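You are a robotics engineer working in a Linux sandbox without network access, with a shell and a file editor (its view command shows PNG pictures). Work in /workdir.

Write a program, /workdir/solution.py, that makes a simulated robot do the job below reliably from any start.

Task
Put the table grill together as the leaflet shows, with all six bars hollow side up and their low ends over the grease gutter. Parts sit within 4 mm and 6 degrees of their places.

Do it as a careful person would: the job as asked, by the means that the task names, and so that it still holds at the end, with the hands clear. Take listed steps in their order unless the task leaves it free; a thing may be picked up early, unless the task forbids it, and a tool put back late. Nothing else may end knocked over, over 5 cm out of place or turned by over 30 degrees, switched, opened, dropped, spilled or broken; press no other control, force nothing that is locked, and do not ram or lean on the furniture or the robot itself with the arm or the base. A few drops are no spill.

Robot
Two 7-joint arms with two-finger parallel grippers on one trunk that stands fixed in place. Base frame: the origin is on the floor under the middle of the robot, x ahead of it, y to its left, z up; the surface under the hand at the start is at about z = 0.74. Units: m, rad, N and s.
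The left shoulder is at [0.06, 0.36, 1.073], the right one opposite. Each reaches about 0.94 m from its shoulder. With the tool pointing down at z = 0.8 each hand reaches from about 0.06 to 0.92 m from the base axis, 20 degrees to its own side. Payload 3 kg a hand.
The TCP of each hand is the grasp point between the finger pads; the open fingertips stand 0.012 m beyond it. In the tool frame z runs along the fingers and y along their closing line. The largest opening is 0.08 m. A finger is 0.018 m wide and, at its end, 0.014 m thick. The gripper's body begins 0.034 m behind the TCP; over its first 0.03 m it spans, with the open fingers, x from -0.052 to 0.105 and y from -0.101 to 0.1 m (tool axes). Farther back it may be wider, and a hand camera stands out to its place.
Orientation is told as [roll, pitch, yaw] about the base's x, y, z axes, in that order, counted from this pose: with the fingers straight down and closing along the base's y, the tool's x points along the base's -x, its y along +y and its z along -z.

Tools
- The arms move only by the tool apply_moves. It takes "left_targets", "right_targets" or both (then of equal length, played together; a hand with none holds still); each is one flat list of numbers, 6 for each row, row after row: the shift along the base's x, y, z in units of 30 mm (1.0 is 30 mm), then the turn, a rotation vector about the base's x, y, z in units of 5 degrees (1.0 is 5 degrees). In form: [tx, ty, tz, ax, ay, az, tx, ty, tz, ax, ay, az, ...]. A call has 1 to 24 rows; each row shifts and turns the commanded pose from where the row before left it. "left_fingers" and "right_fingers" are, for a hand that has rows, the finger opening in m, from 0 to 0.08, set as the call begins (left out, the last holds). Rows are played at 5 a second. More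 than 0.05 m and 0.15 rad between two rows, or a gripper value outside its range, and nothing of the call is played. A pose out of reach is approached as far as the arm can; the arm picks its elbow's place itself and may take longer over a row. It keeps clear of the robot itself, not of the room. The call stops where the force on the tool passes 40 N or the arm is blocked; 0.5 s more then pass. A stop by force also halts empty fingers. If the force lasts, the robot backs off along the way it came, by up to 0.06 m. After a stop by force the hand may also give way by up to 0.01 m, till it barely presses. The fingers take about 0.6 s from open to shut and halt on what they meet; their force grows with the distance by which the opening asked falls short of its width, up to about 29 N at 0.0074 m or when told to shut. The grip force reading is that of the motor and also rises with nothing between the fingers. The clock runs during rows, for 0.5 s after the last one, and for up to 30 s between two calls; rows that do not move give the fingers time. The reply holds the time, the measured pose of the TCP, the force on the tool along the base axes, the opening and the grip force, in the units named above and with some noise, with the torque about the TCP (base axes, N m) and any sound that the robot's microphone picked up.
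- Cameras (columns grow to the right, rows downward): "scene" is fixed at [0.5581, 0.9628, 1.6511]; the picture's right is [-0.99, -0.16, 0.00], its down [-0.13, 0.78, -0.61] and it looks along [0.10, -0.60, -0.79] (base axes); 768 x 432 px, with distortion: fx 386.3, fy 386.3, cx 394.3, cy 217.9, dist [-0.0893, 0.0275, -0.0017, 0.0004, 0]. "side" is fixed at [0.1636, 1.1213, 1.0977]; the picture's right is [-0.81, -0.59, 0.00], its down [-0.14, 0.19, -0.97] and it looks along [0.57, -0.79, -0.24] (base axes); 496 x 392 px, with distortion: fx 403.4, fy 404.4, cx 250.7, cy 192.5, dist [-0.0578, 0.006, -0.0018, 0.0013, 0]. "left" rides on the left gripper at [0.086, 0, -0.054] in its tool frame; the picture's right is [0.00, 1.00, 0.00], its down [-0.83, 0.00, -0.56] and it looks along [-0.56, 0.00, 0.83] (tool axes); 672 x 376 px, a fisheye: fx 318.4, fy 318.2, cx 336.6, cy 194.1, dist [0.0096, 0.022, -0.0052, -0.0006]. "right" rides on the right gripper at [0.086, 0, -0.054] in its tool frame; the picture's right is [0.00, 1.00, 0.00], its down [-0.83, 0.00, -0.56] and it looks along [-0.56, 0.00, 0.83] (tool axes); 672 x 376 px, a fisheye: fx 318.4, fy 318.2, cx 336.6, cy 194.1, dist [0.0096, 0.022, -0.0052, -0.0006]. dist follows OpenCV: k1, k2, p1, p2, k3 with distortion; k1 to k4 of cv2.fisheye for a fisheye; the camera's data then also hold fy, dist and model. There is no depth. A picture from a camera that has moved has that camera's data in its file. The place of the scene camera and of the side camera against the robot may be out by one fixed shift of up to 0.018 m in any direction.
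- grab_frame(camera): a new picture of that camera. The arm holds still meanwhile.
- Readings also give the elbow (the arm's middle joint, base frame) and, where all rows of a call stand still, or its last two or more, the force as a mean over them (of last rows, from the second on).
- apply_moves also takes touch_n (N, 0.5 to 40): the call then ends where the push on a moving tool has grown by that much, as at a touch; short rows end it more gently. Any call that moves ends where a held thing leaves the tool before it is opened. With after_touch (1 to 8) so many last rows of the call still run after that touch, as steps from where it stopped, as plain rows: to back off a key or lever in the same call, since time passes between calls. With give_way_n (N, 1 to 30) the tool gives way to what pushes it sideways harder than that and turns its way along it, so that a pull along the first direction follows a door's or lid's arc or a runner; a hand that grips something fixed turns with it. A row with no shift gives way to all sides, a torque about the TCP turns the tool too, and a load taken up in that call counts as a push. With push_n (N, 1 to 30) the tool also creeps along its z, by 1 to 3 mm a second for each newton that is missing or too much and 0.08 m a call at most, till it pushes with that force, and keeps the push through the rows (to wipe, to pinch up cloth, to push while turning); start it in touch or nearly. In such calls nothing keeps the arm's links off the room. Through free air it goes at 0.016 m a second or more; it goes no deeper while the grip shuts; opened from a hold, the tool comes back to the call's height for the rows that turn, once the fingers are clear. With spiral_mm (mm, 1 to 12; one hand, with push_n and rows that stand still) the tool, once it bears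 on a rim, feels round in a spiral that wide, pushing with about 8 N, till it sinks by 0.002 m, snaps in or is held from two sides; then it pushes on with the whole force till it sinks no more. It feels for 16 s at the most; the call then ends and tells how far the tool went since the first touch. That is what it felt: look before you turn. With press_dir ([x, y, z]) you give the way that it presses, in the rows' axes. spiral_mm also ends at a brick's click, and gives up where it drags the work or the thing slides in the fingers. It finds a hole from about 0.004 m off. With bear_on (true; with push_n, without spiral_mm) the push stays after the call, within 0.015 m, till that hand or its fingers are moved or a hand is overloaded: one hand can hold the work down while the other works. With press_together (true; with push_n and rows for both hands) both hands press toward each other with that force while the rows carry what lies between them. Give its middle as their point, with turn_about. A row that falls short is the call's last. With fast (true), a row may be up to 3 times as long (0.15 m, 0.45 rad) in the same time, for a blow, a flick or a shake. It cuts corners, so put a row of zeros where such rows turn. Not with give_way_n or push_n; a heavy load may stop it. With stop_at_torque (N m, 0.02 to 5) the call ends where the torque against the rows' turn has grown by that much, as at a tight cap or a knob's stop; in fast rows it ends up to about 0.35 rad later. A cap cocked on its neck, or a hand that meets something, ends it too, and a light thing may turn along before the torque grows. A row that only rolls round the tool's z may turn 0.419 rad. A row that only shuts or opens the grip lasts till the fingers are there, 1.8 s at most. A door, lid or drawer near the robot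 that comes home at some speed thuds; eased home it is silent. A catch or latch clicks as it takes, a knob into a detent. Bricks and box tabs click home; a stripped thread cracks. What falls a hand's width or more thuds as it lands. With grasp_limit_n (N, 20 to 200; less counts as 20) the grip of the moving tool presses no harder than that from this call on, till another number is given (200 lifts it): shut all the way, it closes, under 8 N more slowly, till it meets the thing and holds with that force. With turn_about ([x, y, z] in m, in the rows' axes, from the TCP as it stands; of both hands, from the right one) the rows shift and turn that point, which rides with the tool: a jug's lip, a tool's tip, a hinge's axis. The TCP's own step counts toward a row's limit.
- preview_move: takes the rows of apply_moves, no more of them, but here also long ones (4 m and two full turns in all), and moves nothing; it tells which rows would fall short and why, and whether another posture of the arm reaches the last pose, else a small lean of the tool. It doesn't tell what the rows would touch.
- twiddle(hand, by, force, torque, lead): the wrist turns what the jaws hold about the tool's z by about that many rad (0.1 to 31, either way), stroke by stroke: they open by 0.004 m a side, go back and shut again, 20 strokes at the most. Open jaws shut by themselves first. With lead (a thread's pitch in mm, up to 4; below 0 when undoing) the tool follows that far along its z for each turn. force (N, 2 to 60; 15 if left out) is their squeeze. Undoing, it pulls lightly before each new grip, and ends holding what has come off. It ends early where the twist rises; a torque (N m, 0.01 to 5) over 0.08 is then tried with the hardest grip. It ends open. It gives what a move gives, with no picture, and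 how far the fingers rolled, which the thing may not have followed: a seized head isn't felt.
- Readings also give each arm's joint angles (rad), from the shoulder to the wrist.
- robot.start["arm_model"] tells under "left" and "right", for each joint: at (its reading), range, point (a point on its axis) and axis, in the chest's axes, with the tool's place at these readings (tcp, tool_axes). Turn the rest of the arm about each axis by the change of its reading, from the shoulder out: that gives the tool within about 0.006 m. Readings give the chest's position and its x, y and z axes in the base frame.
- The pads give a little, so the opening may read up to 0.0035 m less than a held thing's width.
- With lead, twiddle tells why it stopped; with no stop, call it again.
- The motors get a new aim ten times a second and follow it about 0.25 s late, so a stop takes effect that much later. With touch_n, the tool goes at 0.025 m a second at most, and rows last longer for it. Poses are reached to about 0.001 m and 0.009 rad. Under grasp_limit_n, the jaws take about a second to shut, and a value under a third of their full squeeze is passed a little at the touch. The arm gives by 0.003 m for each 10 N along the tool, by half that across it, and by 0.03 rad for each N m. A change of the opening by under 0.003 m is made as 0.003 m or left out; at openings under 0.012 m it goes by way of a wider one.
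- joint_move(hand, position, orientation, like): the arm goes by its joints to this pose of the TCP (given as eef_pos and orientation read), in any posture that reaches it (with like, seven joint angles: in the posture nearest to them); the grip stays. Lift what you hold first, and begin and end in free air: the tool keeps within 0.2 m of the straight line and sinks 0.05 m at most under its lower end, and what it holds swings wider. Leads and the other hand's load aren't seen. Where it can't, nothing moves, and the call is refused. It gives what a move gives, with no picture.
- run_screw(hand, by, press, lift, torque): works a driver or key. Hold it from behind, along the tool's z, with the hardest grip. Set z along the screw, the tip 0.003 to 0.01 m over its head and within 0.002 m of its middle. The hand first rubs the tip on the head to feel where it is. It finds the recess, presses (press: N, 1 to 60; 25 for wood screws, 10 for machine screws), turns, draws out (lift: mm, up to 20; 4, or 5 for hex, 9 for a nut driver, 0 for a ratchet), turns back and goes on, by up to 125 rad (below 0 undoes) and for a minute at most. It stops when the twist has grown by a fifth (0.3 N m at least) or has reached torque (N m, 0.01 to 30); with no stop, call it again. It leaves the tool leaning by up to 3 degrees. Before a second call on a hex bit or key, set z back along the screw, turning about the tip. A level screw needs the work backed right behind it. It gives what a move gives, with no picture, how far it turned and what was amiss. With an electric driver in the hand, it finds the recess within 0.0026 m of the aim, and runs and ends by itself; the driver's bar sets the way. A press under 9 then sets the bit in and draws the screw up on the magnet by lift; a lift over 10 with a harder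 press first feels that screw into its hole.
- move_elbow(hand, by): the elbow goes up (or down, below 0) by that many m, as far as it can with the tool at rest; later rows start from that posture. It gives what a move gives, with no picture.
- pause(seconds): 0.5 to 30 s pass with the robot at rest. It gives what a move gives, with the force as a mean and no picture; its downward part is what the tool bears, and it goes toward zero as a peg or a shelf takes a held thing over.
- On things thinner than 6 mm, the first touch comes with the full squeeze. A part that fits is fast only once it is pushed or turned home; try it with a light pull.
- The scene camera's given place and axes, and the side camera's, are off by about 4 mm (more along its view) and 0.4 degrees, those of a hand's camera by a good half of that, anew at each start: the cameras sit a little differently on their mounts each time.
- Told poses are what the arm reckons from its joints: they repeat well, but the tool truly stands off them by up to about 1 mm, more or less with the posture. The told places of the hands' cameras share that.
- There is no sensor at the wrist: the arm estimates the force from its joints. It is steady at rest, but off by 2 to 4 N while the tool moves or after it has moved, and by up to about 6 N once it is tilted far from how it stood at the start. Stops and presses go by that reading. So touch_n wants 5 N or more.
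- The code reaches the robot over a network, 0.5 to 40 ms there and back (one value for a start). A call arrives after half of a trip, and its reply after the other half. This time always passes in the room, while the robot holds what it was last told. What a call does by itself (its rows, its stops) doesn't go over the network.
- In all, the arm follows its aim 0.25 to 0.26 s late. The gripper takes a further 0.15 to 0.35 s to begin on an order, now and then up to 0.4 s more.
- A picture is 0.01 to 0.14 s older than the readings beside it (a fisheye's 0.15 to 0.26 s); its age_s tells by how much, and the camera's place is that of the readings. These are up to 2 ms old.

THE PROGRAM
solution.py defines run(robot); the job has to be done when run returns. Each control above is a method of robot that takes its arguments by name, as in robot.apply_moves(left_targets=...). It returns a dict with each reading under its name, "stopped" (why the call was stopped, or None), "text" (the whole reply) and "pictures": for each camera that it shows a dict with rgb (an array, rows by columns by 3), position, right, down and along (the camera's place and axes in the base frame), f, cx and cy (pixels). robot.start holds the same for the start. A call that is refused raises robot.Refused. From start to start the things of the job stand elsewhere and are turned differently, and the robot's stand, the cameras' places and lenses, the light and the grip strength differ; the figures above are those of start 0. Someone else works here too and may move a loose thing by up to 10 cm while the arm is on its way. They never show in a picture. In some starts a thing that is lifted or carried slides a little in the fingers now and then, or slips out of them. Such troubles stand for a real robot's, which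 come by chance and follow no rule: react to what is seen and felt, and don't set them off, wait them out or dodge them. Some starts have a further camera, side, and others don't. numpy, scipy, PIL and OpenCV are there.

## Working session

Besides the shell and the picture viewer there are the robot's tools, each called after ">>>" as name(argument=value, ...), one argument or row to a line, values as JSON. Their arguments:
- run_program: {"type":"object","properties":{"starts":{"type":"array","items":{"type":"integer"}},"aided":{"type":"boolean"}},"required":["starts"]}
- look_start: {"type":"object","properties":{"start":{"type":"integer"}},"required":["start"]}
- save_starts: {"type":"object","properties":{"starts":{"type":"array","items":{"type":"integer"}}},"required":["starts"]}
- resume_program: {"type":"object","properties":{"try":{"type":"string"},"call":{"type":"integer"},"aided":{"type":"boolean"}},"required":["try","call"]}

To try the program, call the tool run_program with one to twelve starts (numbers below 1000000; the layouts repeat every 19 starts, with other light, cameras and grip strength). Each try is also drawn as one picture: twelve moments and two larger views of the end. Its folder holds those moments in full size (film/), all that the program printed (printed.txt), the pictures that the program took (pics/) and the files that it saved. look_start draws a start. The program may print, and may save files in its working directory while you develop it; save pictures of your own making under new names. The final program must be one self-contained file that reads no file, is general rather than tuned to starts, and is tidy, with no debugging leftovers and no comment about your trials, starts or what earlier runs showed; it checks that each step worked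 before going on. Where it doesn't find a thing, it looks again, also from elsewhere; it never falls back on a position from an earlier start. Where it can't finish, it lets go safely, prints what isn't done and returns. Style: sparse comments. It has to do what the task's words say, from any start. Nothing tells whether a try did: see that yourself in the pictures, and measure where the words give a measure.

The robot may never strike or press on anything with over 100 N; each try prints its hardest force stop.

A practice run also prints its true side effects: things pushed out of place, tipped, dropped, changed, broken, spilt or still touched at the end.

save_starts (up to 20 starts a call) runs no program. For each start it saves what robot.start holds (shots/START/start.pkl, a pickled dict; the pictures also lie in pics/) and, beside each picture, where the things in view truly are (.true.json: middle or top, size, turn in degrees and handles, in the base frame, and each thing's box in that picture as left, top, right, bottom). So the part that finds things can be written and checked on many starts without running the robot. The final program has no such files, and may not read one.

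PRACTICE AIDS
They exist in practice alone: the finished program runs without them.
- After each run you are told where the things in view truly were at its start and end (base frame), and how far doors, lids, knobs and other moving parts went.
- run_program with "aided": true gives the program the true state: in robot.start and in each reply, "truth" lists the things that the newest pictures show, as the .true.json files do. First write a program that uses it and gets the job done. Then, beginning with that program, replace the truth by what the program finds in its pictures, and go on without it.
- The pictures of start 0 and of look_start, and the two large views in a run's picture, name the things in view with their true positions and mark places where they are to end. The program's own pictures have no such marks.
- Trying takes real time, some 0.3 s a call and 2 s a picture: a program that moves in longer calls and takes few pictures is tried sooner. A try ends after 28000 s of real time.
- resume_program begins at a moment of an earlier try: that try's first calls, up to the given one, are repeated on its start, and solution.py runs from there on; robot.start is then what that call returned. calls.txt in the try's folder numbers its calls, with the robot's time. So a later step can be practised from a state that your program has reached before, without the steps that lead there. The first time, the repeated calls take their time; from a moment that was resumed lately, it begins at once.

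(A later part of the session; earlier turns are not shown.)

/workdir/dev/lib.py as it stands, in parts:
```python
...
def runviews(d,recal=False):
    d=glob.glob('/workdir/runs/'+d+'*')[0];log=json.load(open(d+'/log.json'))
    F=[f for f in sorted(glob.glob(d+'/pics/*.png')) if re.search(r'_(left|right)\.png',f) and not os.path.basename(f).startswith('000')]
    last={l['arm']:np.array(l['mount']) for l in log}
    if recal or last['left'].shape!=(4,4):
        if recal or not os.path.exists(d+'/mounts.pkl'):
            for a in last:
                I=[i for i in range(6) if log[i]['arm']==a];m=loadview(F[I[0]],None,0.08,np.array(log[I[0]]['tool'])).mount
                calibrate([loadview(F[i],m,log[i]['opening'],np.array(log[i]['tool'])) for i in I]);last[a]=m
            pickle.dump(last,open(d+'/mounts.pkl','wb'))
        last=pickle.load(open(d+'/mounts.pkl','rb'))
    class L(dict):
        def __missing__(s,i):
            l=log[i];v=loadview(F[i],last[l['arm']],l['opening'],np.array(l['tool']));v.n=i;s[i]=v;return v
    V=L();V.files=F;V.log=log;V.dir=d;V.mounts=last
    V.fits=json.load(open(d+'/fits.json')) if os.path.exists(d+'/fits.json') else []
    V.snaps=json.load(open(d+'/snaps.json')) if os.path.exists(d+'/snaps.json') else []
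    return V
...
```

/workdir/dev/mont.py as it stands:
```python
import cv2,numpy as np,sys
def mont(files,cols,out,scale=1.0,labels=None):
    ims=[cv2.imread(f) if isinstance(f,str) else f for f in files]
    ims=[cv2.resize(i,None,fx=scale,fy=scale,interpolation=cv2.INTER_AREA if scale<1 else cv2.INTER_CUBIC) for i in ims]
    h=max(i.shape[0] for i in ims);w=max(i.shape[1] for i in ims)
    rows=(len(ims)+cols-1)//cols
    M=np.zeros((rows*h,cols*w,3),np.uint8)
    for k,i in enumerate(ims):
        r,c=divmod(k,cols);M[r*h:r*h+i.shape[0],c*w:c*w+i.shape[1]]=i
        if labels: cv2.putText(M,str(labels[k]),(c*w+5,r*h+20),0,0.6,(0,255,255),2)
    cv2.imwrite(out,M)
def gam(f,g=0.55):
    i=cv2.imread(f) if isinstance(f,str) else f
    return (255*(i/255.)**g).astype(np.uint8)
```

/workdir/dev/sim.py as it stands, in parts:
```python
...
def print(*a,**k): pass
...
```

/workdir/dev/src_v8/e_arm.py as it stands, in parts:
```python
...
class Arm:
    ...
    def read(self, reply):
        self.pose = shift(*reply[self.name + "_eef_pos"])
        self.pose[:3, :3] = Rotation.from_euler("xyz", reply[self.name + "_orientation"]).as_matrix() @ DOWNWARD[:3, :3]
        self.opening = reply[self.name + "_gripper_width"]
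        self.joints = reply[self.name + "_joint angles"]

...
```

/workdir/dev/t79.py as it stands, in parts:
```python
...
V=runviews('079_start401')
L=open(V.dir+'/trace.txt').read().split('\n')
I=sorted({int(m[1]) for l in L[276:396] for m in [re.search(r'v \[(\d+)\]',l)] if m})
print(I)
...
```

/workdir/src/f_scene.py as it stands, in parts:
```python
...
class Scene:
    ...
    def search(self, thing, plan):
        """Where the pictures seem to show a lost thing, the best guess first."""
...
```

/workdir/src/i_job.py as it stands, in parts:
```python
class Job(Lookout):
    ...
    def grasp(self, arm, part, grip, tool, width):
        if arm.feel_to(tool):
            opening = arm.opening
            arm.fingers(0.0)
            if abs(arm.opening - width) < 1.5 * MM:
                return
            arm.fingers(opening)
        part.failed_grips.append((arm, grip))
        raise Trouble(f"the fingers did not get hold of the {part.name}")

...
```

```bash
cd /workdir; for r in 154 158 152; do echo == $r; awk '/^find rail/{f=1} f&&/^(pick|drag)/{g=1} g' runs/087_start$r/trace.txt | grep -v "  fit" | head -16 | cut -c1-150; done; python3 - <<'P'
import sys; sys.path.insert(0,'dev')
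from mont import *
import glob,re,json
ims=[]
for r in (154,158):
    d=f'runs/087_start{r}'
    F=[f for f in sorted(glob.glob(d+'/pics/*.png')) if re.search('_(left|right)',f) and '/000' not in f]
    L=open(d+'/trace.txt').read();i=L.index('did not get hold');v=int(re.findall(r'v \[(\d+)\]',L[:i])[-1]);print(v)
    ims+=[gam(F[k],0.75) for k in (v-1,v,v+1)]
mont(ims,3,'dev/m1.png',0.9)
P
```

```text
== 154
drag left [-35. -81.  57.] [  0. 180.   0.] False [725.  205.3 740. ] [ -0.   -0.  -92.8] call 30 t 116 cpu 25 q [-0.2 -0.4 -0.3  2.5 -0.1  1.  -0.4] 
       play 32 left ok None miss [-0.3 -0.2 -0.6] [ 0.1 -0.1  0. ] F [-0.4 -0.6 -0.3] w 15.7
       play 35 left ok 7.0 miss [-0.4  0.3  0. ] [ 0.  -0.1  0.1] F [-0.3 -1.5  1.4] w 15.7
       play 37 left ok 7.0 miss [-0.2 -0.2 -0. ] [ 0.  -0.1  0.1] F [-0.1 -0.3 -0.2] w 15.7
       play 38 left ok None miss [-0.1  0.  -0.1] [-0.  -0.1 -0.1] F [ 0.9 -0.7 -0.5] w 4.0
       play 39 left ok None miss [-2.6  1.5 -0.5] [ 0.  -0.1  0.8] F [ 2.6 -7.1  0.3] w 4.0
       play 40 left ok None miss [-1.9  1.1 -0.3] [ 0.  -0.1  0.6] F [ 0.7 -1.1 -0.1] w 15.9
       play 41 left ok None miss [ 2.1 -0.   0.3] [-0.2  0.3 -0.6] F [-1.3 -0.3 -0.7] w 15.9
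       play 42 left ok None miss [ 1.5 -0.6  1.2] [ 0.1  0.3 -0.2] F [-0.5 -0.9  1.5] w 15.9
arrange  call 43 t 147 cpu 26 q [ 0.2  0.5  0.1  1.5 -0.3  1.2 -1.2] [-0.  -0.4 -0.5  2.5 -0.2  1.1 -0.3]
pick left coal pan [21.9 53.5 25.8] [179.3  -0.   15.7] berth(brazier 0 [ 0.  0. 24.] [  0.   0. 180.]) call 43 t 150 cpu 28 q [ 0.2  0.5  0.1  1.5 -0
       play 44 left ok None miss [0.1 0.9 0.9] [ 0.1 -0.1 -0.3] F [-0.7  0.   0.2] w 12.0
       play 47 left ok 7.0 miss [0.5 0.4 0.2] [-0.   0.2 -0.4] F [-0.2 -1.5  0.3] w 12.0
       play 50 left ok 7.0 miss [-0.  -0.1  0.1] [0.2 0.1 0. ] F [ 1.   0.  -0.3] w 12.0
       play 51 left ok None miss [-0. -0.  0.] [ 0.1  0.1 -0.1] F [ 1.   0.  -0.2] w 2.9
place left coal pan berth(brazier 0 [ 0.  0. 24.] [  0.   0. 180.]) call 52 t 171 cpu 28 q [-0.2  1.1 -0.2  1.1  0.3  1.2  0.4] [-0.  -0.4 -0.5  2.5 -
== 158
pick right gutter [ 33.9 -12.5  19.8] [179.3  -0.   15.7] berth(None None [550.  228.1 740. ] [ -0.  -0. -90.]) call 29 t 107 cpu 26 q [0.3 0.4 0.1 1.
       play 31 right ok None miss [ 0.   0.1 -0.4] [ 0.  0. -0.] F [0.4 0.8 0.5] w 10.9
       play 34 right ok 7.0 miss [ 0.4  0.3 -1.5] [0.1 0.  0. ] F [ 1.3 -0.2  0.8] w 10.9
       play 37 right ok 7.0 miss [-0.2  0.3 -0.4] [ 0.1  0.  -0. ] F [1.6 0.3 1.2] w 10.9
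       play 38 right ok None miss [-0.2  0.2 -0.4] [ 0.1  0.  -0. ] F [1.3 0.3 1.5] w 2.6
place right gutter berth(None None [550.  228.1 740. ] [ -0.  -0. -90.]) call 39 t 130 cpu 26 q [-0.1 -0.4 -0.4  2.5 -0.2  1.  -0.4] [ 0.6  1.   0.2  
   truth held 15 gutter [-35.  -12.6   4.8] off [ 0.3  0.1 -0.3] tilt 0 h 20
       play 43 right ok 7.0 miss [ 0.2 -0.6  0. ] [ 0.1  0.  -0.1] F [0.9 0.  1. ] w 2.6
   truth held 16 gutter [-35.3 -12.9   4.7] off [-0.2  0.4 -0.4] tilt 0 h 20
       play 46 right ok 7.0 miss [-0.  -0.  -0.9] [-0.1 -0.1 -0.1] F [ 1.1 -0.1  2.5] w 2.6
   truth held 17 gutter [-35.7 -13.5   4.9] off [-0.7  1.1 -0.6] tilt 0 h 20
let_go right gutter berth(None None [550.  228.1 740. ] [ -0.  -0. -90.]) call 47 t 154 cpu 27 q [-0.1 -0.4 -0.4  2.5 -0.2  1.  -0.4] [ 0.7  1.1  0.2 
       play 48 right ok None miss [-0.4  0.1  0.2] [-0.1 -0.1 -0.1] F [ 1.1 -0.1  0.8] w 10.7
arrange  call 49 t 156 cpu 27 q [-0.1 -0.4 -0.4  2.5 -0.2  1.  -0.4] [ 0.7  1.   0.2  1.2 -0.3  1.1 -0.5]
drag left [ 35. -81.  57.] [  0. 180.   0.] False [746.6 149.9 738.1] [ -0.   -0.  -88.9] call 49 t 160 cpu 31 q [-0.1 -0.4 -0.4  2.5 -0.2  1.  -0.4] 
       play 52 left ok None miss [ 0.6 -0.8 -0.3] [-0.1 -0.1 -0.2] F [ 1.6  1.2 -1. ] w 16.1
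== 152
pick left coal pan [21.9 53.5 25.8] [179.3  -0.   15.7] berth(brazier 0 [ 0.  0. 24.] [  0.   0. 180.]) call 29 t 113 cpu 26 q [ 0.2  0.2 -0.   2.   0
       play 30 left ok None miss [ 0.7  0.4 -0.4] [-0.2 -0.1  0. ] F [-0.9  1.8 -0.4] w 11.5
       play 33 left ok 7.0 miss [ 0.3  0.7 -0.2] [ 0.1 -0.1  0.1] F [-1.2 -0.7  0.7] w 11.5
       play 36 left ok 7.0 miss [-0.   0.9 -0.5] [ 0.1 -0.1  0. ] F [-1.   0.2  0.7] w 11.5
       play 37 left ok None miss [-0.   0.6 -0.4] [ 0.1 -0.1  0.1] F [-0.5  0.6  0.7] w 3.0
place left coal pan berth(brazier 0 [ 0.  0. 24.] [  0.   0. 180.]) call 38 t 132 cpu 26 q [-0.3  0.8 -0.1  1.5 -0.1  0.9 -1. ] [ 0.1 -0.5 -0.5  2.5 -
   truth held 15 coal pan [-23.4  54.1  10. ] off [ 0.6 -0.6 -1.6] tilt 0 h 30
       play 42 left ok 7.0 miss [ 0.1 -0.2 -0.3] [-0.1 -0.2 -0.1] F [-0.3 -1.3 -2.3] w 3.0
   truth held 16 coal pan [-23.2  54.2   9.9] off [ 1.3 -0.7 -1. ] tilt 0 h 29
       play 45 left ok 7.0 miss [ 0.3 -0.4  0. ] [-0.2  0.2 -0. ] F [-1.4 -0.2 -1.6] w 3.0
   truth held 17 coal pan [-23.8  54.1  10.3] off [ 0.7 -0.6 -1.4] tilt 1 h 31
let_go left coal pan berth(brazier 0 [ 0.  0. 24.] [  0.   0. 180.]) call 46 t 157 cpu 27 q [ 0.2  0.8  0.1  1.6 -0.3  0.8 -1. ] [ 0.1 -0.5 -0.5  2.5 
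       play 47 left ok None miss [ 0.2  0.  -0.5] [-0.1  0.1 -0. ] F [-0.7 -0.2  1.2] w 11.8
inspect left ['coal pan'] call 48 t 161 cpu 27 q [ 0.1  0.7  0.1  1.6 -0.3  0.9 -1. ] [ 0.1 -0.5 -0.5  2.5 -0.3  1.1 -0.3]
  => error coal pan 0 [-0.5 -0.8  0.2] [-0.  -0.   0.2]
pick left rail [-0.  0. 30.] [  0. 180.   0.] berth(brazier 1 [  0. -60.  62.] [0. 0. 0.]) call 50 t 163 cpu 27 q [ 0.2  0.8  0.1  1.1 -0.3  1.3 -1.1]
43
39
```

View /workdir/dev/m1.png

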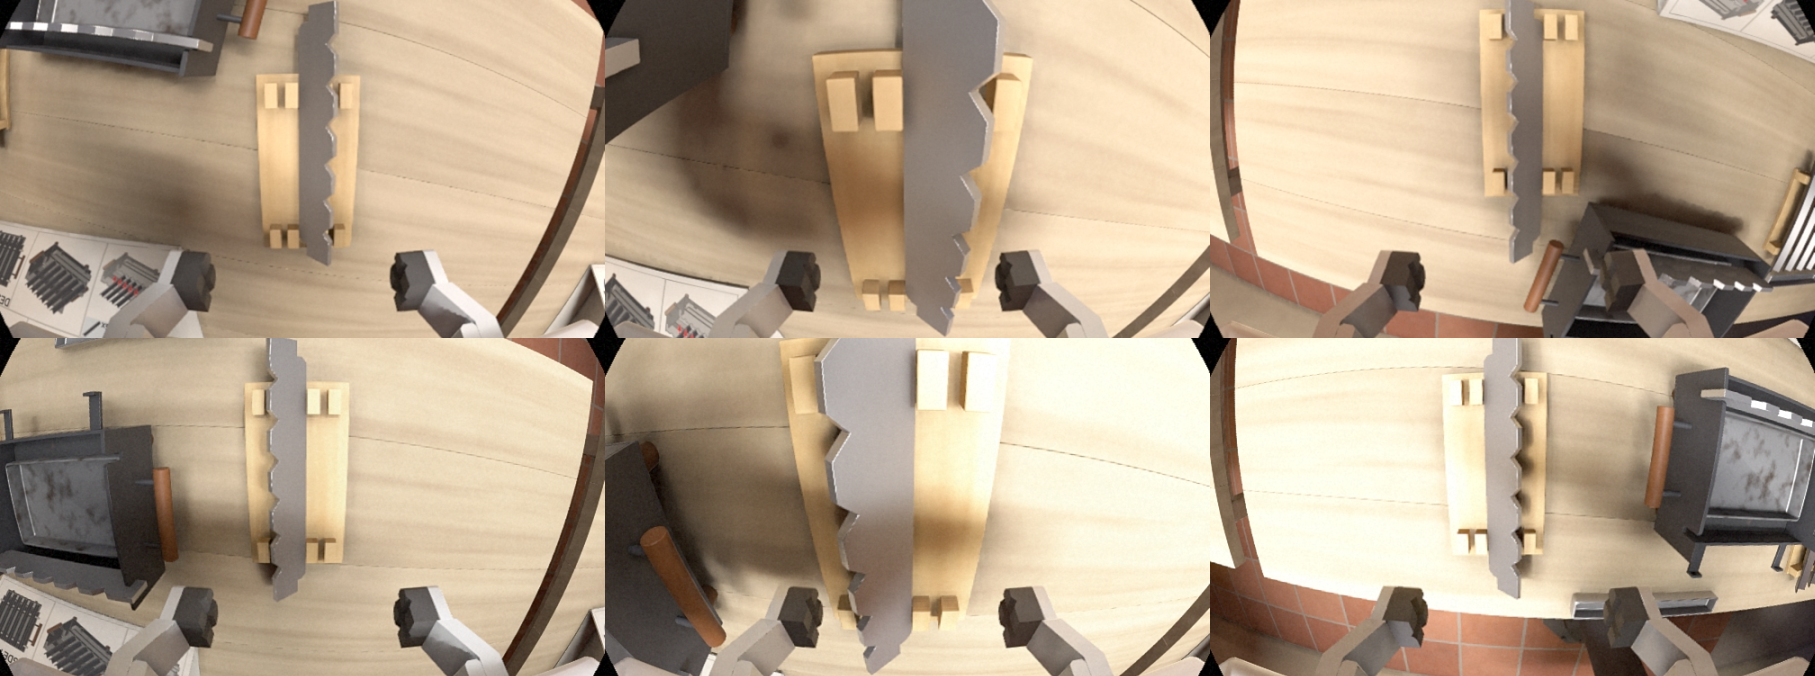

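```bash
cd /workdir; ls; ls dev | head -100; wc -l src/* dev/final_v8.py; cat dev/build.sh; diff -r dev/src_v8 src | wc -l
```

```text
dev
exp
pics
runs
shots
solution.py
src
start0
build.sh
cal_ref.pkl
cam.py
cases_b.pkl
cases_br.pkl
crop.py
ctx.sh
e1.py
ed.py
end037.txt
end042.txt
end050.txt
end062.txt
end063.txt
ends037.png
final_v1.py
final_v2.py
final_v3.py
final_v4.py
final_v5.py
final_v6.py
final_v7.py
final_v8.py
fitdims.py
grade.py
grade2.py
grips.py
leaf.npy
lean389.npy
lib.py
m1.png
m2.png
mkcases.py
mkresume.py
mont.py
o.txt
o1.txt
o2.txt
o3.txt
overview.py
overview.txt
p1.py
p2.py
p3.py
rect.py
rivals0.pkl
rivals1.pkl
s1.txt
s_bra.txt
s_gut.txt
s_none.txt
s_pan.txt
show.py
sim.py
src_old
src_v3
src_v4
src_v5
src_v5a
src_v6
src_v7
src_v8
t1.py
t10.py
t11.py
t12.py
t13.py
t14.py
t15.py
t16.py
t17.py
t18.py
t19.py
t2.py
t20.py
t21.py
t22.py
t23.py
t24.py
t25.py
t26.py
t27.py
t28.py
t29.py
t3.py
t30.py
t31.py
t32.py
t33.py
t34.py
t35.py
t36.py
t37.py
t4.py
t40.py
t41.py
t42.py
t43.py
t44.py
t45.py
    55 src/a_base.py
    89 src/b_shapes.py
   129 src/c_parts.py
   274 src/d_vision.py
   133 src/e_arm.py
   270 src/f_scene.py
   322 src/g_plan.py
   148 src/h_lookout.py
   308 src/i_job.py
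  1716 dev/final_v8.py
  3444 total
#!/bin/bash
# usage: build.sh [extra files...]
cd /workdir
python3 - "$@" <<'P'
import sys,glob
parts=[open(f).read().strip('\n') for f in sorted(glob.glob('/workdir/src/[a-z]_*.py'))+sys.argv[1:]]
open('/workdir/solution.py','w').write('\n\n\n'.join(parts)+'\n')
P
python3 -m py_compile solution.py; rm -rf __pycache__; wc -l solution.py
190
```

```bash
cd /workdir; cp dev/final_v8.py solution.py; diff -ru dev/src_v8 src
```

```text
diff -ru dev/src_v8/f_scene.py src/f_scene.py
--- dev/src_v8/f_scene.py	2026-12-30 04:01:03.086138336 +0000
+++ src/f_scene.py	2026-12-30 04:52:17.405811932 +0000
@@ -79,7 +79,11 @@
 BAR_KIND = Kind("bar", BAR, BAR_PLACES, spread(4, 0.3, 0.3, 0, 0, 0.1), (0,),
                 lever=74, tips=[7.5], gap=27, width=23.5, drop=15, hover=25)
 FLAT_KIND = FlatKind()
-KINDS = [PAN_KIND, RAIL_KIND, FLAT_KIND, GUTTER_KIND, BAR_KIND]
+RAIL_KINDS = [RAIL_KIND, FLAT_KIND]
+KINDS = [PAN_KIND, *RAIL_KINDS, GUTTER_KIND, BAR_KIND]
+LEANS = [shift(z=RAIL_KIND.top) @ turn(x=roll * DEG) @ shift(z=-RAIL_KIND.top) for roll in (-25, 25)]
+# How high over the table a fallen rail is looked for, and at which leans.
+LIES = {RAIL_KIND: (0.004, LEANS), FLAT_KIND: (0.012, [np.eye(4)])}
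 HALF_TURNS = np.array([np.eye(4), turn(z=np.pi)])
 
 
@@ -118,7 +122,8 @@
     """Something that lies on the table, or in its seat on a carrier: a stand, the brazier or a hand."""
 
     def __init__(self, name, shape, kind=None, seat=None, carrier=None):
-        self.name, self.shape, self.kind, self.seat, self.carrier = name, shape, kind, seat, carrier
+        self.name, self.shape, self.seat, self.carrier = name, shape, seat, carrier
+        self.become(kind)
         self.place, self.lost, self.askew, self.corrections = None, seat is None, False, 0
         self.failed_grips, self.missed_at = [], []
 
@@ -136,15 +141,22 @@
 
     @property
     def settled(self):
-        """The pose of a loose thing, which stands level on the table unless it has fallen over."""
-        return self.pose if self.flat else on_table(self.pose)
+        """The pose of a loose thing. All but a rail stand level on the table."""
+        return self.pose if self.kind in RAIL_KINDS else on_table(self.pose)
 
-    @property
-    def doubt(self):
-        return spread(4, 4, 8, 8, 2, 1.5) if self.flat else spread(4, 4, 0.7, 0, 0, 1.5)
-
-    def become(self, kind):
-        self.kind, self.shape = kind, kind.shape
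+    def doubt(self, berth):
+        fallen = self.kind in RAIL_KINDS and berth.carrier is None
+        return spread(4, 4, 8, 8, 2, 1.5) if fallen else spread(4, 4, 0.7, 0, 0, 1.5)
+
+    def become(self, kind, lean=0.0):
+        """A leaning rail keeps an upright pose over its foot, where fingers that open wide enough will right it."""
+        self.kind, self.leans = kind, abs(lean) > 5 * DEG
+        if self.leans:
+            self.shape = joined([(kind.shape, turn(x=lean))])
+            self.gap = kind.gap + 1.7 * kind.top * abs(np.sin(lean))
+            self.hand = hand_cloud(self.gap)
+        elif kind:
+            self.shape, self.gap, self.hand = kind.shape, kind.gap, kind.slim_hand
 
     def sits(self, mm, degrees):
         return self.place is not None and close(self.seat, self.kind.places[self.place], mm, degrees)
@@ -235,19 +247,24 @@
             return -0.12 < inside.min() and inside.max() < 0.52 and not (
                 taken and np.mean(taken.depths(pose, shape.points) > 0.006) > 0.15)
 
-        if thing.flat:
-            poses = plan.candidates(shape, shift(z=TABLE_Z + 0.012), 3, free)
-            berths = [Berth(pose @ shift(0.036 * notches)) for pose in poses for notches in range(-2, 3)]
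-        else:
-            berths = [Berth(pose) for pose in plan.candidates(shape, shift(z=TABLE_Z), 10, free)]
-        berths += [berth for berth in self.berths.get(thing.kind, [])
-                   if not any(other is thing.shape and close(pose, berth.pose, 15, 180) for other, pose in others)]
-        found = []
-        for berth in berths:
-            points = carry(berth.pose, shape.points[::5])
-            shown = {view: view.sees(points, others).mean() for view in plan.views}
-            view = max(shown, key=lambda view: shown[view] - np.linalg.norm(view.eye - berth.pose[:3, 3]))
-            if shown[view] > max(0.3, 0 if berth.carrier else 0.7 * view.sees(points).mean()):
-                fit = either_way(shape, berth.pose, [view], thing.doubt, others)
-                found.append((fit.merit, berth if berth.carrier else Berth(fit.pose)))
-        return [berth for merit, berth in sorted(found, key=lambda item: -item[0]) if merit > 0.9]
+        def rated(berths):
+            for berth in berths:
+                points = carry(berth.pose, shape.points[::5])
+                shown = {view: view.sees(points, others).mean() for view in plan.views}
+                view = max(shown, key=lambda view: shown[view] - np.linalg.norm(view.eye - berth.pose[:3, 3]))
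+                if shown[view] > max(0.3, 0 if berth.carrier else 0.7 * view.sees(points).mean()):
+                    fit = either_way(shape, berth.pose, [view], thing.doubt(berth), others)
+                    yield fit.merit, berth if berth.carrier else Berth(fit.pose)
+
+        def best(found, least):
+            return [berth for merit, berth in sorted(found, key=lambda item: -item[0]) if merit > least]
+
+        height, leans = LIES.get(thing.kind, (0, [np.eye(4)]))
+        poses = plan.candidates(shape, shift(z=TABLE_Z + height), 10, free)
+        found = list(rated(Berth(pose @ lean) for pose in poses for lean in leans))
+        if thing.kind in RAIL_KINDS:
+            found += rated([Berth(berth.pose @ shift(0.036 * notches))
+                            for berth in best(found, 0)[:3] for notches in (-2, -1, 1, 2)])
+        found += rated(berth for berth in self.berths.get(thing.kind, []) if not any(
+            other is thing.shape and close(pose, berth.pose, 15, 180) for other, pose in others))
+        return best(found, 0.9)
diff -ru dev/src_v8/g_plan.py src/g_plan.py
--- dev/src_v8/g_plan.py	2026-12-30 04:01:03.086202906 +0000
+++ src/g_plan.py	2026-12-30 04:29:42.467681333 +0000
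@@ -68,14 +68,15 @@
             self.reliefs[part] = self.scene.relief([t for t in self.scene.loose() if t is not part and t.kind in later])
         return self.reliefs[part]
 
-    def pick_costs(self, kind, pose, around, brazier):
+    def pick_costs(self, part, pose, around, brazier):
         """Costs by arm, half turn and grip."""
+        kind = part.kind
         tools = pose @ HALF_TURNS[:, None] @ kind.grips
         costs = np.array([strain(arm, tools) for arm in self.arms])
         near = np.isfinite(costs).any(0)
         overlap = np.zeros(near.shape)
-        overlap[near] = np.maximum(around.overlap(tools[near], kind.slim_hand),
-                                   built_up(kind, 0).overlap(inv(brazier) @ tools[near], kind.slim_hand))
+        overlap[near] = np.maximum(around.overlap(tools[near], part.hand),
+                                   built_up(kind, 0).overlap(inv(brazier) @ tools[near], part.hand))
         overhung = built_up(kind, 0).overlap(inv(brazier) @ pose, kind.rim) > 0
         return np.where(overlap < -1 * MM, costs + self.OVERHUNG * overhung, np.inf)
 
@@ -101,7 +102,7 @@
     def pairing(self, kind, brazier):
         """Pairs the parts of a kind with its free places: a list of (cost, part, place)."""
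         parts, places = self.scene.todo(kind), self.scene.free_places(kind)
-        picks = [self.pick_costs(kind, part.pose, self.around(part), brazier).min(1) for part in parts]
+        picks = [self.pick_costs(part, part.pose, self.around(part), brazier).min(1) for part in parts]
         puts = [self.place_costs(kind, place, brazier).min(1) for place in places]
         table = np.reshape([min((a + b).min(), self.BLOCKED) for a in picks for b in puts], (len(parts), len(places)))
         return [(table[i, j], parts[i], places[j]) for i, j in zip(*linear_sum_assignment(table))]
@@ -139,7 +140,7 @@
     def clearing(self):
         """The cost of setting the gutter aside."""
-        picks = self.pick_costs(GUTTER_KIND, self.gutter.pose, self.around(self.gutter), self.scene.brazier.pose)
+        picks = self.pick_costs(self.gutter, self.gutter.pose, self.around(self.gutter), self.scene.brazier.pose)
         return self.CLEARING if np.isfinite(picks).any() else np.inf
 
     def judge(self, goal, in_the_way):
@@ -190,7 +191,7 @@
         if not pairs:
             return None
         _, part, place = min(pairs, key=lambda pair: (scene.neighbours(pair[1]), pair[0]))
-        picks = self.pick_costs(kind, part.pose, self.around(part), brazier) + self.shunned(part, kind.grips)
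+        picks = self.pick_costs(part, part.pose, self.around(part), brazier) + self.shunned(part, kind.grips)
         _, arm, grip, half = self.transfer(part, picks, self.place_costs(kind, place, brazier))
         return arm, part, grip, Berth(kind.places[place] @ half, scene.brazier, place)
 
@@ -199,7 +200,7 @@
 
     def lift_costs(self, rail, pose):
         """Costs by half turn and grip of lifting a fallen rail from a pose."""
-        costs = self.pick_costs(FLAT_KIND, pose, self.around(rail), self.scene.brazier.pose)
+        costs = self.pick_costs(rail, pose, self.around(rail), self.scene.brazier.pose)
         return (costs + FLAT_KIND.costs + self.shunned(rail, FLAT_KIND.grips))[self.arms.index(self.rail_arm())]
 
     def lift_flat(self, rail):
@@ -269,7 +270,7 @@
             if (scene.inside_edge(carry(end, kind.rim)) < 0.017 or around.overlap(end, kind.room) > 0
                     or around.overlap(tools, hand).max() > -2 * MM):
                 continue
-            after = self.pick_costs(kind, end, self.around(tray), scene.brazier.pose) + kind.costs
+            after = self.pick_costs(tray, end, self.around(tray), scene.brazier.pose) + kind.costs
             cost = after.min() + 6 * np.isinf(after).mean() + 30 * abs(inv(spot)[0, 3]) + 10 * far
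             options += [(cost + strain(arm, tools).max(), (arm, dip, way)) for arm in self.arms]
         return min(options, key=lambda option: option[0])[1]
@@ -302,7 +303,7 @@
         others = [(thing.shape, thing.pose) for thing in scene.loose() if thing is not gutter]
         around = Relief(others, TABLE_Z)
         taken = Relief(others + [(BRAZIER, pose) for pose in (here, (here + goal) / 2, goal)], TABLE_Z)
-        picks = self.pick_costs(GUTTER_KIND, gutter.pose, around, here)
+        picks = self.pick_costs(gutter, gutter.pose, around, here)
         hangs = self.place_costs(GUTTER_KIND, 0, goal)
         span = [thing.pose[1, 3] for thing in scene.things]
         options = [(np.inf, None)]
@@ -312,10 +313,10 @@
             margin = scene.inside_edge(carry(spot, GUTTER.points))
             if margin < 0.02 or taken.overlap(spot, GUTTER_KIND.room) > 0:
                 continue
-            puts = self.pick_costs(GUTTER_KIND, spot, around, here) + GUTTER_KIND.costs
+            puts = self.pick_costs(gutter, spot, around, here) + GUTTER_KIND.costs
             cost, arm, grip, half = self.transfer(gutter, picks, puts)
             overshot = shift(*0.02 * unit((spot - goal)[:2, 3])) @ goal
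-            cost += self.transfer(gutter, self.pick_costs(GUTTER_KIND, spot, around, overshot), hangs)[0]
+            cost += self.transfer(gutter, self.pick_costs(gutter, spot, around, overshot), hangs)[0]
             cost += 2 * np.linalg.norm((spot - gutter.pose)[:2, 3]) + 0.02 / margin
             options.append((cost, (arm, grip, spot @ half)))
         return min(options, key=lambda option: option[0])[1]
diff -ru dev/src_v8/h_lookout.py src/h_lookout.py
--- dev/src_v8/h_lookout.py	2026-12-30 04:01:03.086163276 +0000
+++ src/h_lookout.py	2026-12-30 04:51:43.139911705 +0000
@@ -58,23 +58,22 @@
         scene = self.scene
         for berth in scene.search(thing, plan)[:4]:
             views = self.peer(berth.pose[0, 3], [berth.pose[1, 3] + aside], 0.3)
-            fit = either_way(scene.whole(thing), berth.pose, views, thing.doubt, scene.blockers(thing))
-            if fit.support > (0.76 if thing.kind is RAIL_KIND else SEEN) and (fit.merit > 1.5 or not thing.flat):
-                roll = np.arcsin(fit.pose[2, 1])
-                thing.put(fit.pose @ turn(x=-roll if abs(roll) < 7 * DEG else 0), berth.carrier)
+            fit = either_way(scene.whole(thing), berth.pose, views, thing.doubt(berth), scene.blockers(thing))
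+            roll, rail = np.arcsin(fit.pose[2, 1]), thing.kind in RAIL_KINDS
+            if fit.support > SEEN and (fit.merit > 1.5 or not rail) and abs(roll) < (33 if thing.flat else 57) * DEG:
+                tilted = thing.flat and abs(roll) > 7 * DEG
+                thing.put(fit.pose @ turn(x=0 if tilted else -roll), berth.carrier)
+                thing.become(thing.kind, roll if thing.kind is RAIL_KIND and berth.carrier is None else 0)
                 thing.place, thing.lost = berth.place, False
                 return True
         return False
 
     def find(self, thing):
         for plan, aside in zip(self.plans(thing), (0, 0.07, -0.07, 0)):
-            if self.spot(thing, plan, aside):
-                return
-            if thing.kind is RAIL_KIND:
-                thing.become(FLAT_KIND)
+            for kind in RAIL_KINDS if thing.kind in RAIL_KINDS else [thing.kind]:
+                thing.become(kind)
                 if self.spot(thing, plan, aside):
                     return
-                thing.become(RAIL_KIND)
         raise Stuck(f"the {thing.name} could not be found")
 
     def locate(self, thing, views, doubted=()):
diff -ru dev/src_v8/i_job.py src/i_job.py
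--- dev/src_v8/i_job.py	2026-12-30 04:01:03.086181096 +0000
+++ src/i_job.py	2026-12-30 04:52:17.404749492 +0000
@@ -9,13 +9,13 @@
         self.arranged, self.drags, self.done = False, 0, False
         self.origin = self.goal = self.grip = None
 
-    def grasp(self, arm, part, grip, tool, kind=None):
-        kind = kind or part.kind
+    def grasp(self, arm, part, grip, tool, width):
         if arm.feel_to(tool):
+            opening = arm.opening
             arm.fingers(0.0)
-            if abs(arm.opening - kind.width) < 1.5 * MM:
+            if abs(arm.opening - width) < 1.5 * MM:
                 return
-            arm.fingers(kind.gap)
+            arm.fingers(opening)
         part.failed_grips.append((arm, grip))
         raise Trouble(f"the fingers did not get hold of the {part.name}")
 
@@ -23,7 +23,7 @@
         kind, base = part.kind, part.carrier or part
         self.use(arm)
         hover = shift(z=kind.top - carry(grip, [0, 0, 0.012])[2] + 0.014)
-        views = [arm.overlook(part.pose[:3, 3], part.pose @ grip, kind.gap)]
+        views = [arm.overlook(part.pose[:3, 3], part.pose @ grip, part.gap)]
         self.locate(base, views)
         arm.travel(hover @ part.pose @ grip)
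         views.append(arm.look())
@@ -32,11 +32,16 @@
             part.lost = True
             raise Trouble(f"the {part.name} is no longer where it was")
         arm.slide(shift(z=-5 * MM) @ hover @ part.pose @ grip)
-        self.grasp(arm, part, grip, part.pose @ grip)
+        if part.leans and arm.feel_to(part.pose @ grip):
+            arm.fingers(0.0)
+            arm.fingers(0.012)
+        self.grasp(arm, part, grip, part.pose @ grip, kind.width)
         out = Planner(self.scene, self.arms).way_out(part) @ arm.aim
         self.origin, self.goal, self.grip = Berth(part.seat, part.carrier), goal, grip
+        part.become(kind)
         part.carrier, part.seat = arm, inv(grip)
-        arm.follow([shift(z=3 * MM) @ arm.aim, shift(z=3 * MM) @ out, shift(z=0.04) @ out], 0.005)
+        if not arm.follow([shift(z=3 * MM) @ arm.aim, shift(z=3 * MM) @ out, shift(z=0.04) @ out], 0.005):
+            arm.fingers(0.0)
 
     def clearance(self, part, pose):
         """How far over a pose the held part must be let go, for the hand to stay off the other things."""
@@ -97,7 +102,7 @@
         taker.travel(rail.pose @ grip @ shift(z=-0.08), 0.026)
         self.check_hold(giver, rail)
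         try:
-            self.grasp(taker, rail, grip, rail.pose @ grip, RAIL_KIND)
+            self.grasp(taker, rail, grip, rail.pose @ grip, RAIL_KIND.width)
             giver.fingers(giver.opening + 0.02)
             rail.carrier, rail.seat, leaver = taker, inv(grip), giver
         finally:
@@ -147,7 +152,7 @@
         arm.travel(shift(z=0.03) @ brazier.pose @ start)
         self.locate(brazier, views + [arm.look()])
         arm.slide(shift(z=0.02) @ brazier.pose @ start)
-        self.grasp(arm, tray, grip, brazier.pose @ start)
+        self.grasp(arm, tray, grip, brazier.pose @ start, kind.width)
         goal = brazier.pose @ seat @ grip
         arm.follow([shift(z=2 * MM) @ arm.aim, shift(z=2 * MM) @ goal, goal], 0.002)
         self.let_go(arm, tray, Berth(seat, brazier, tray.place))
```

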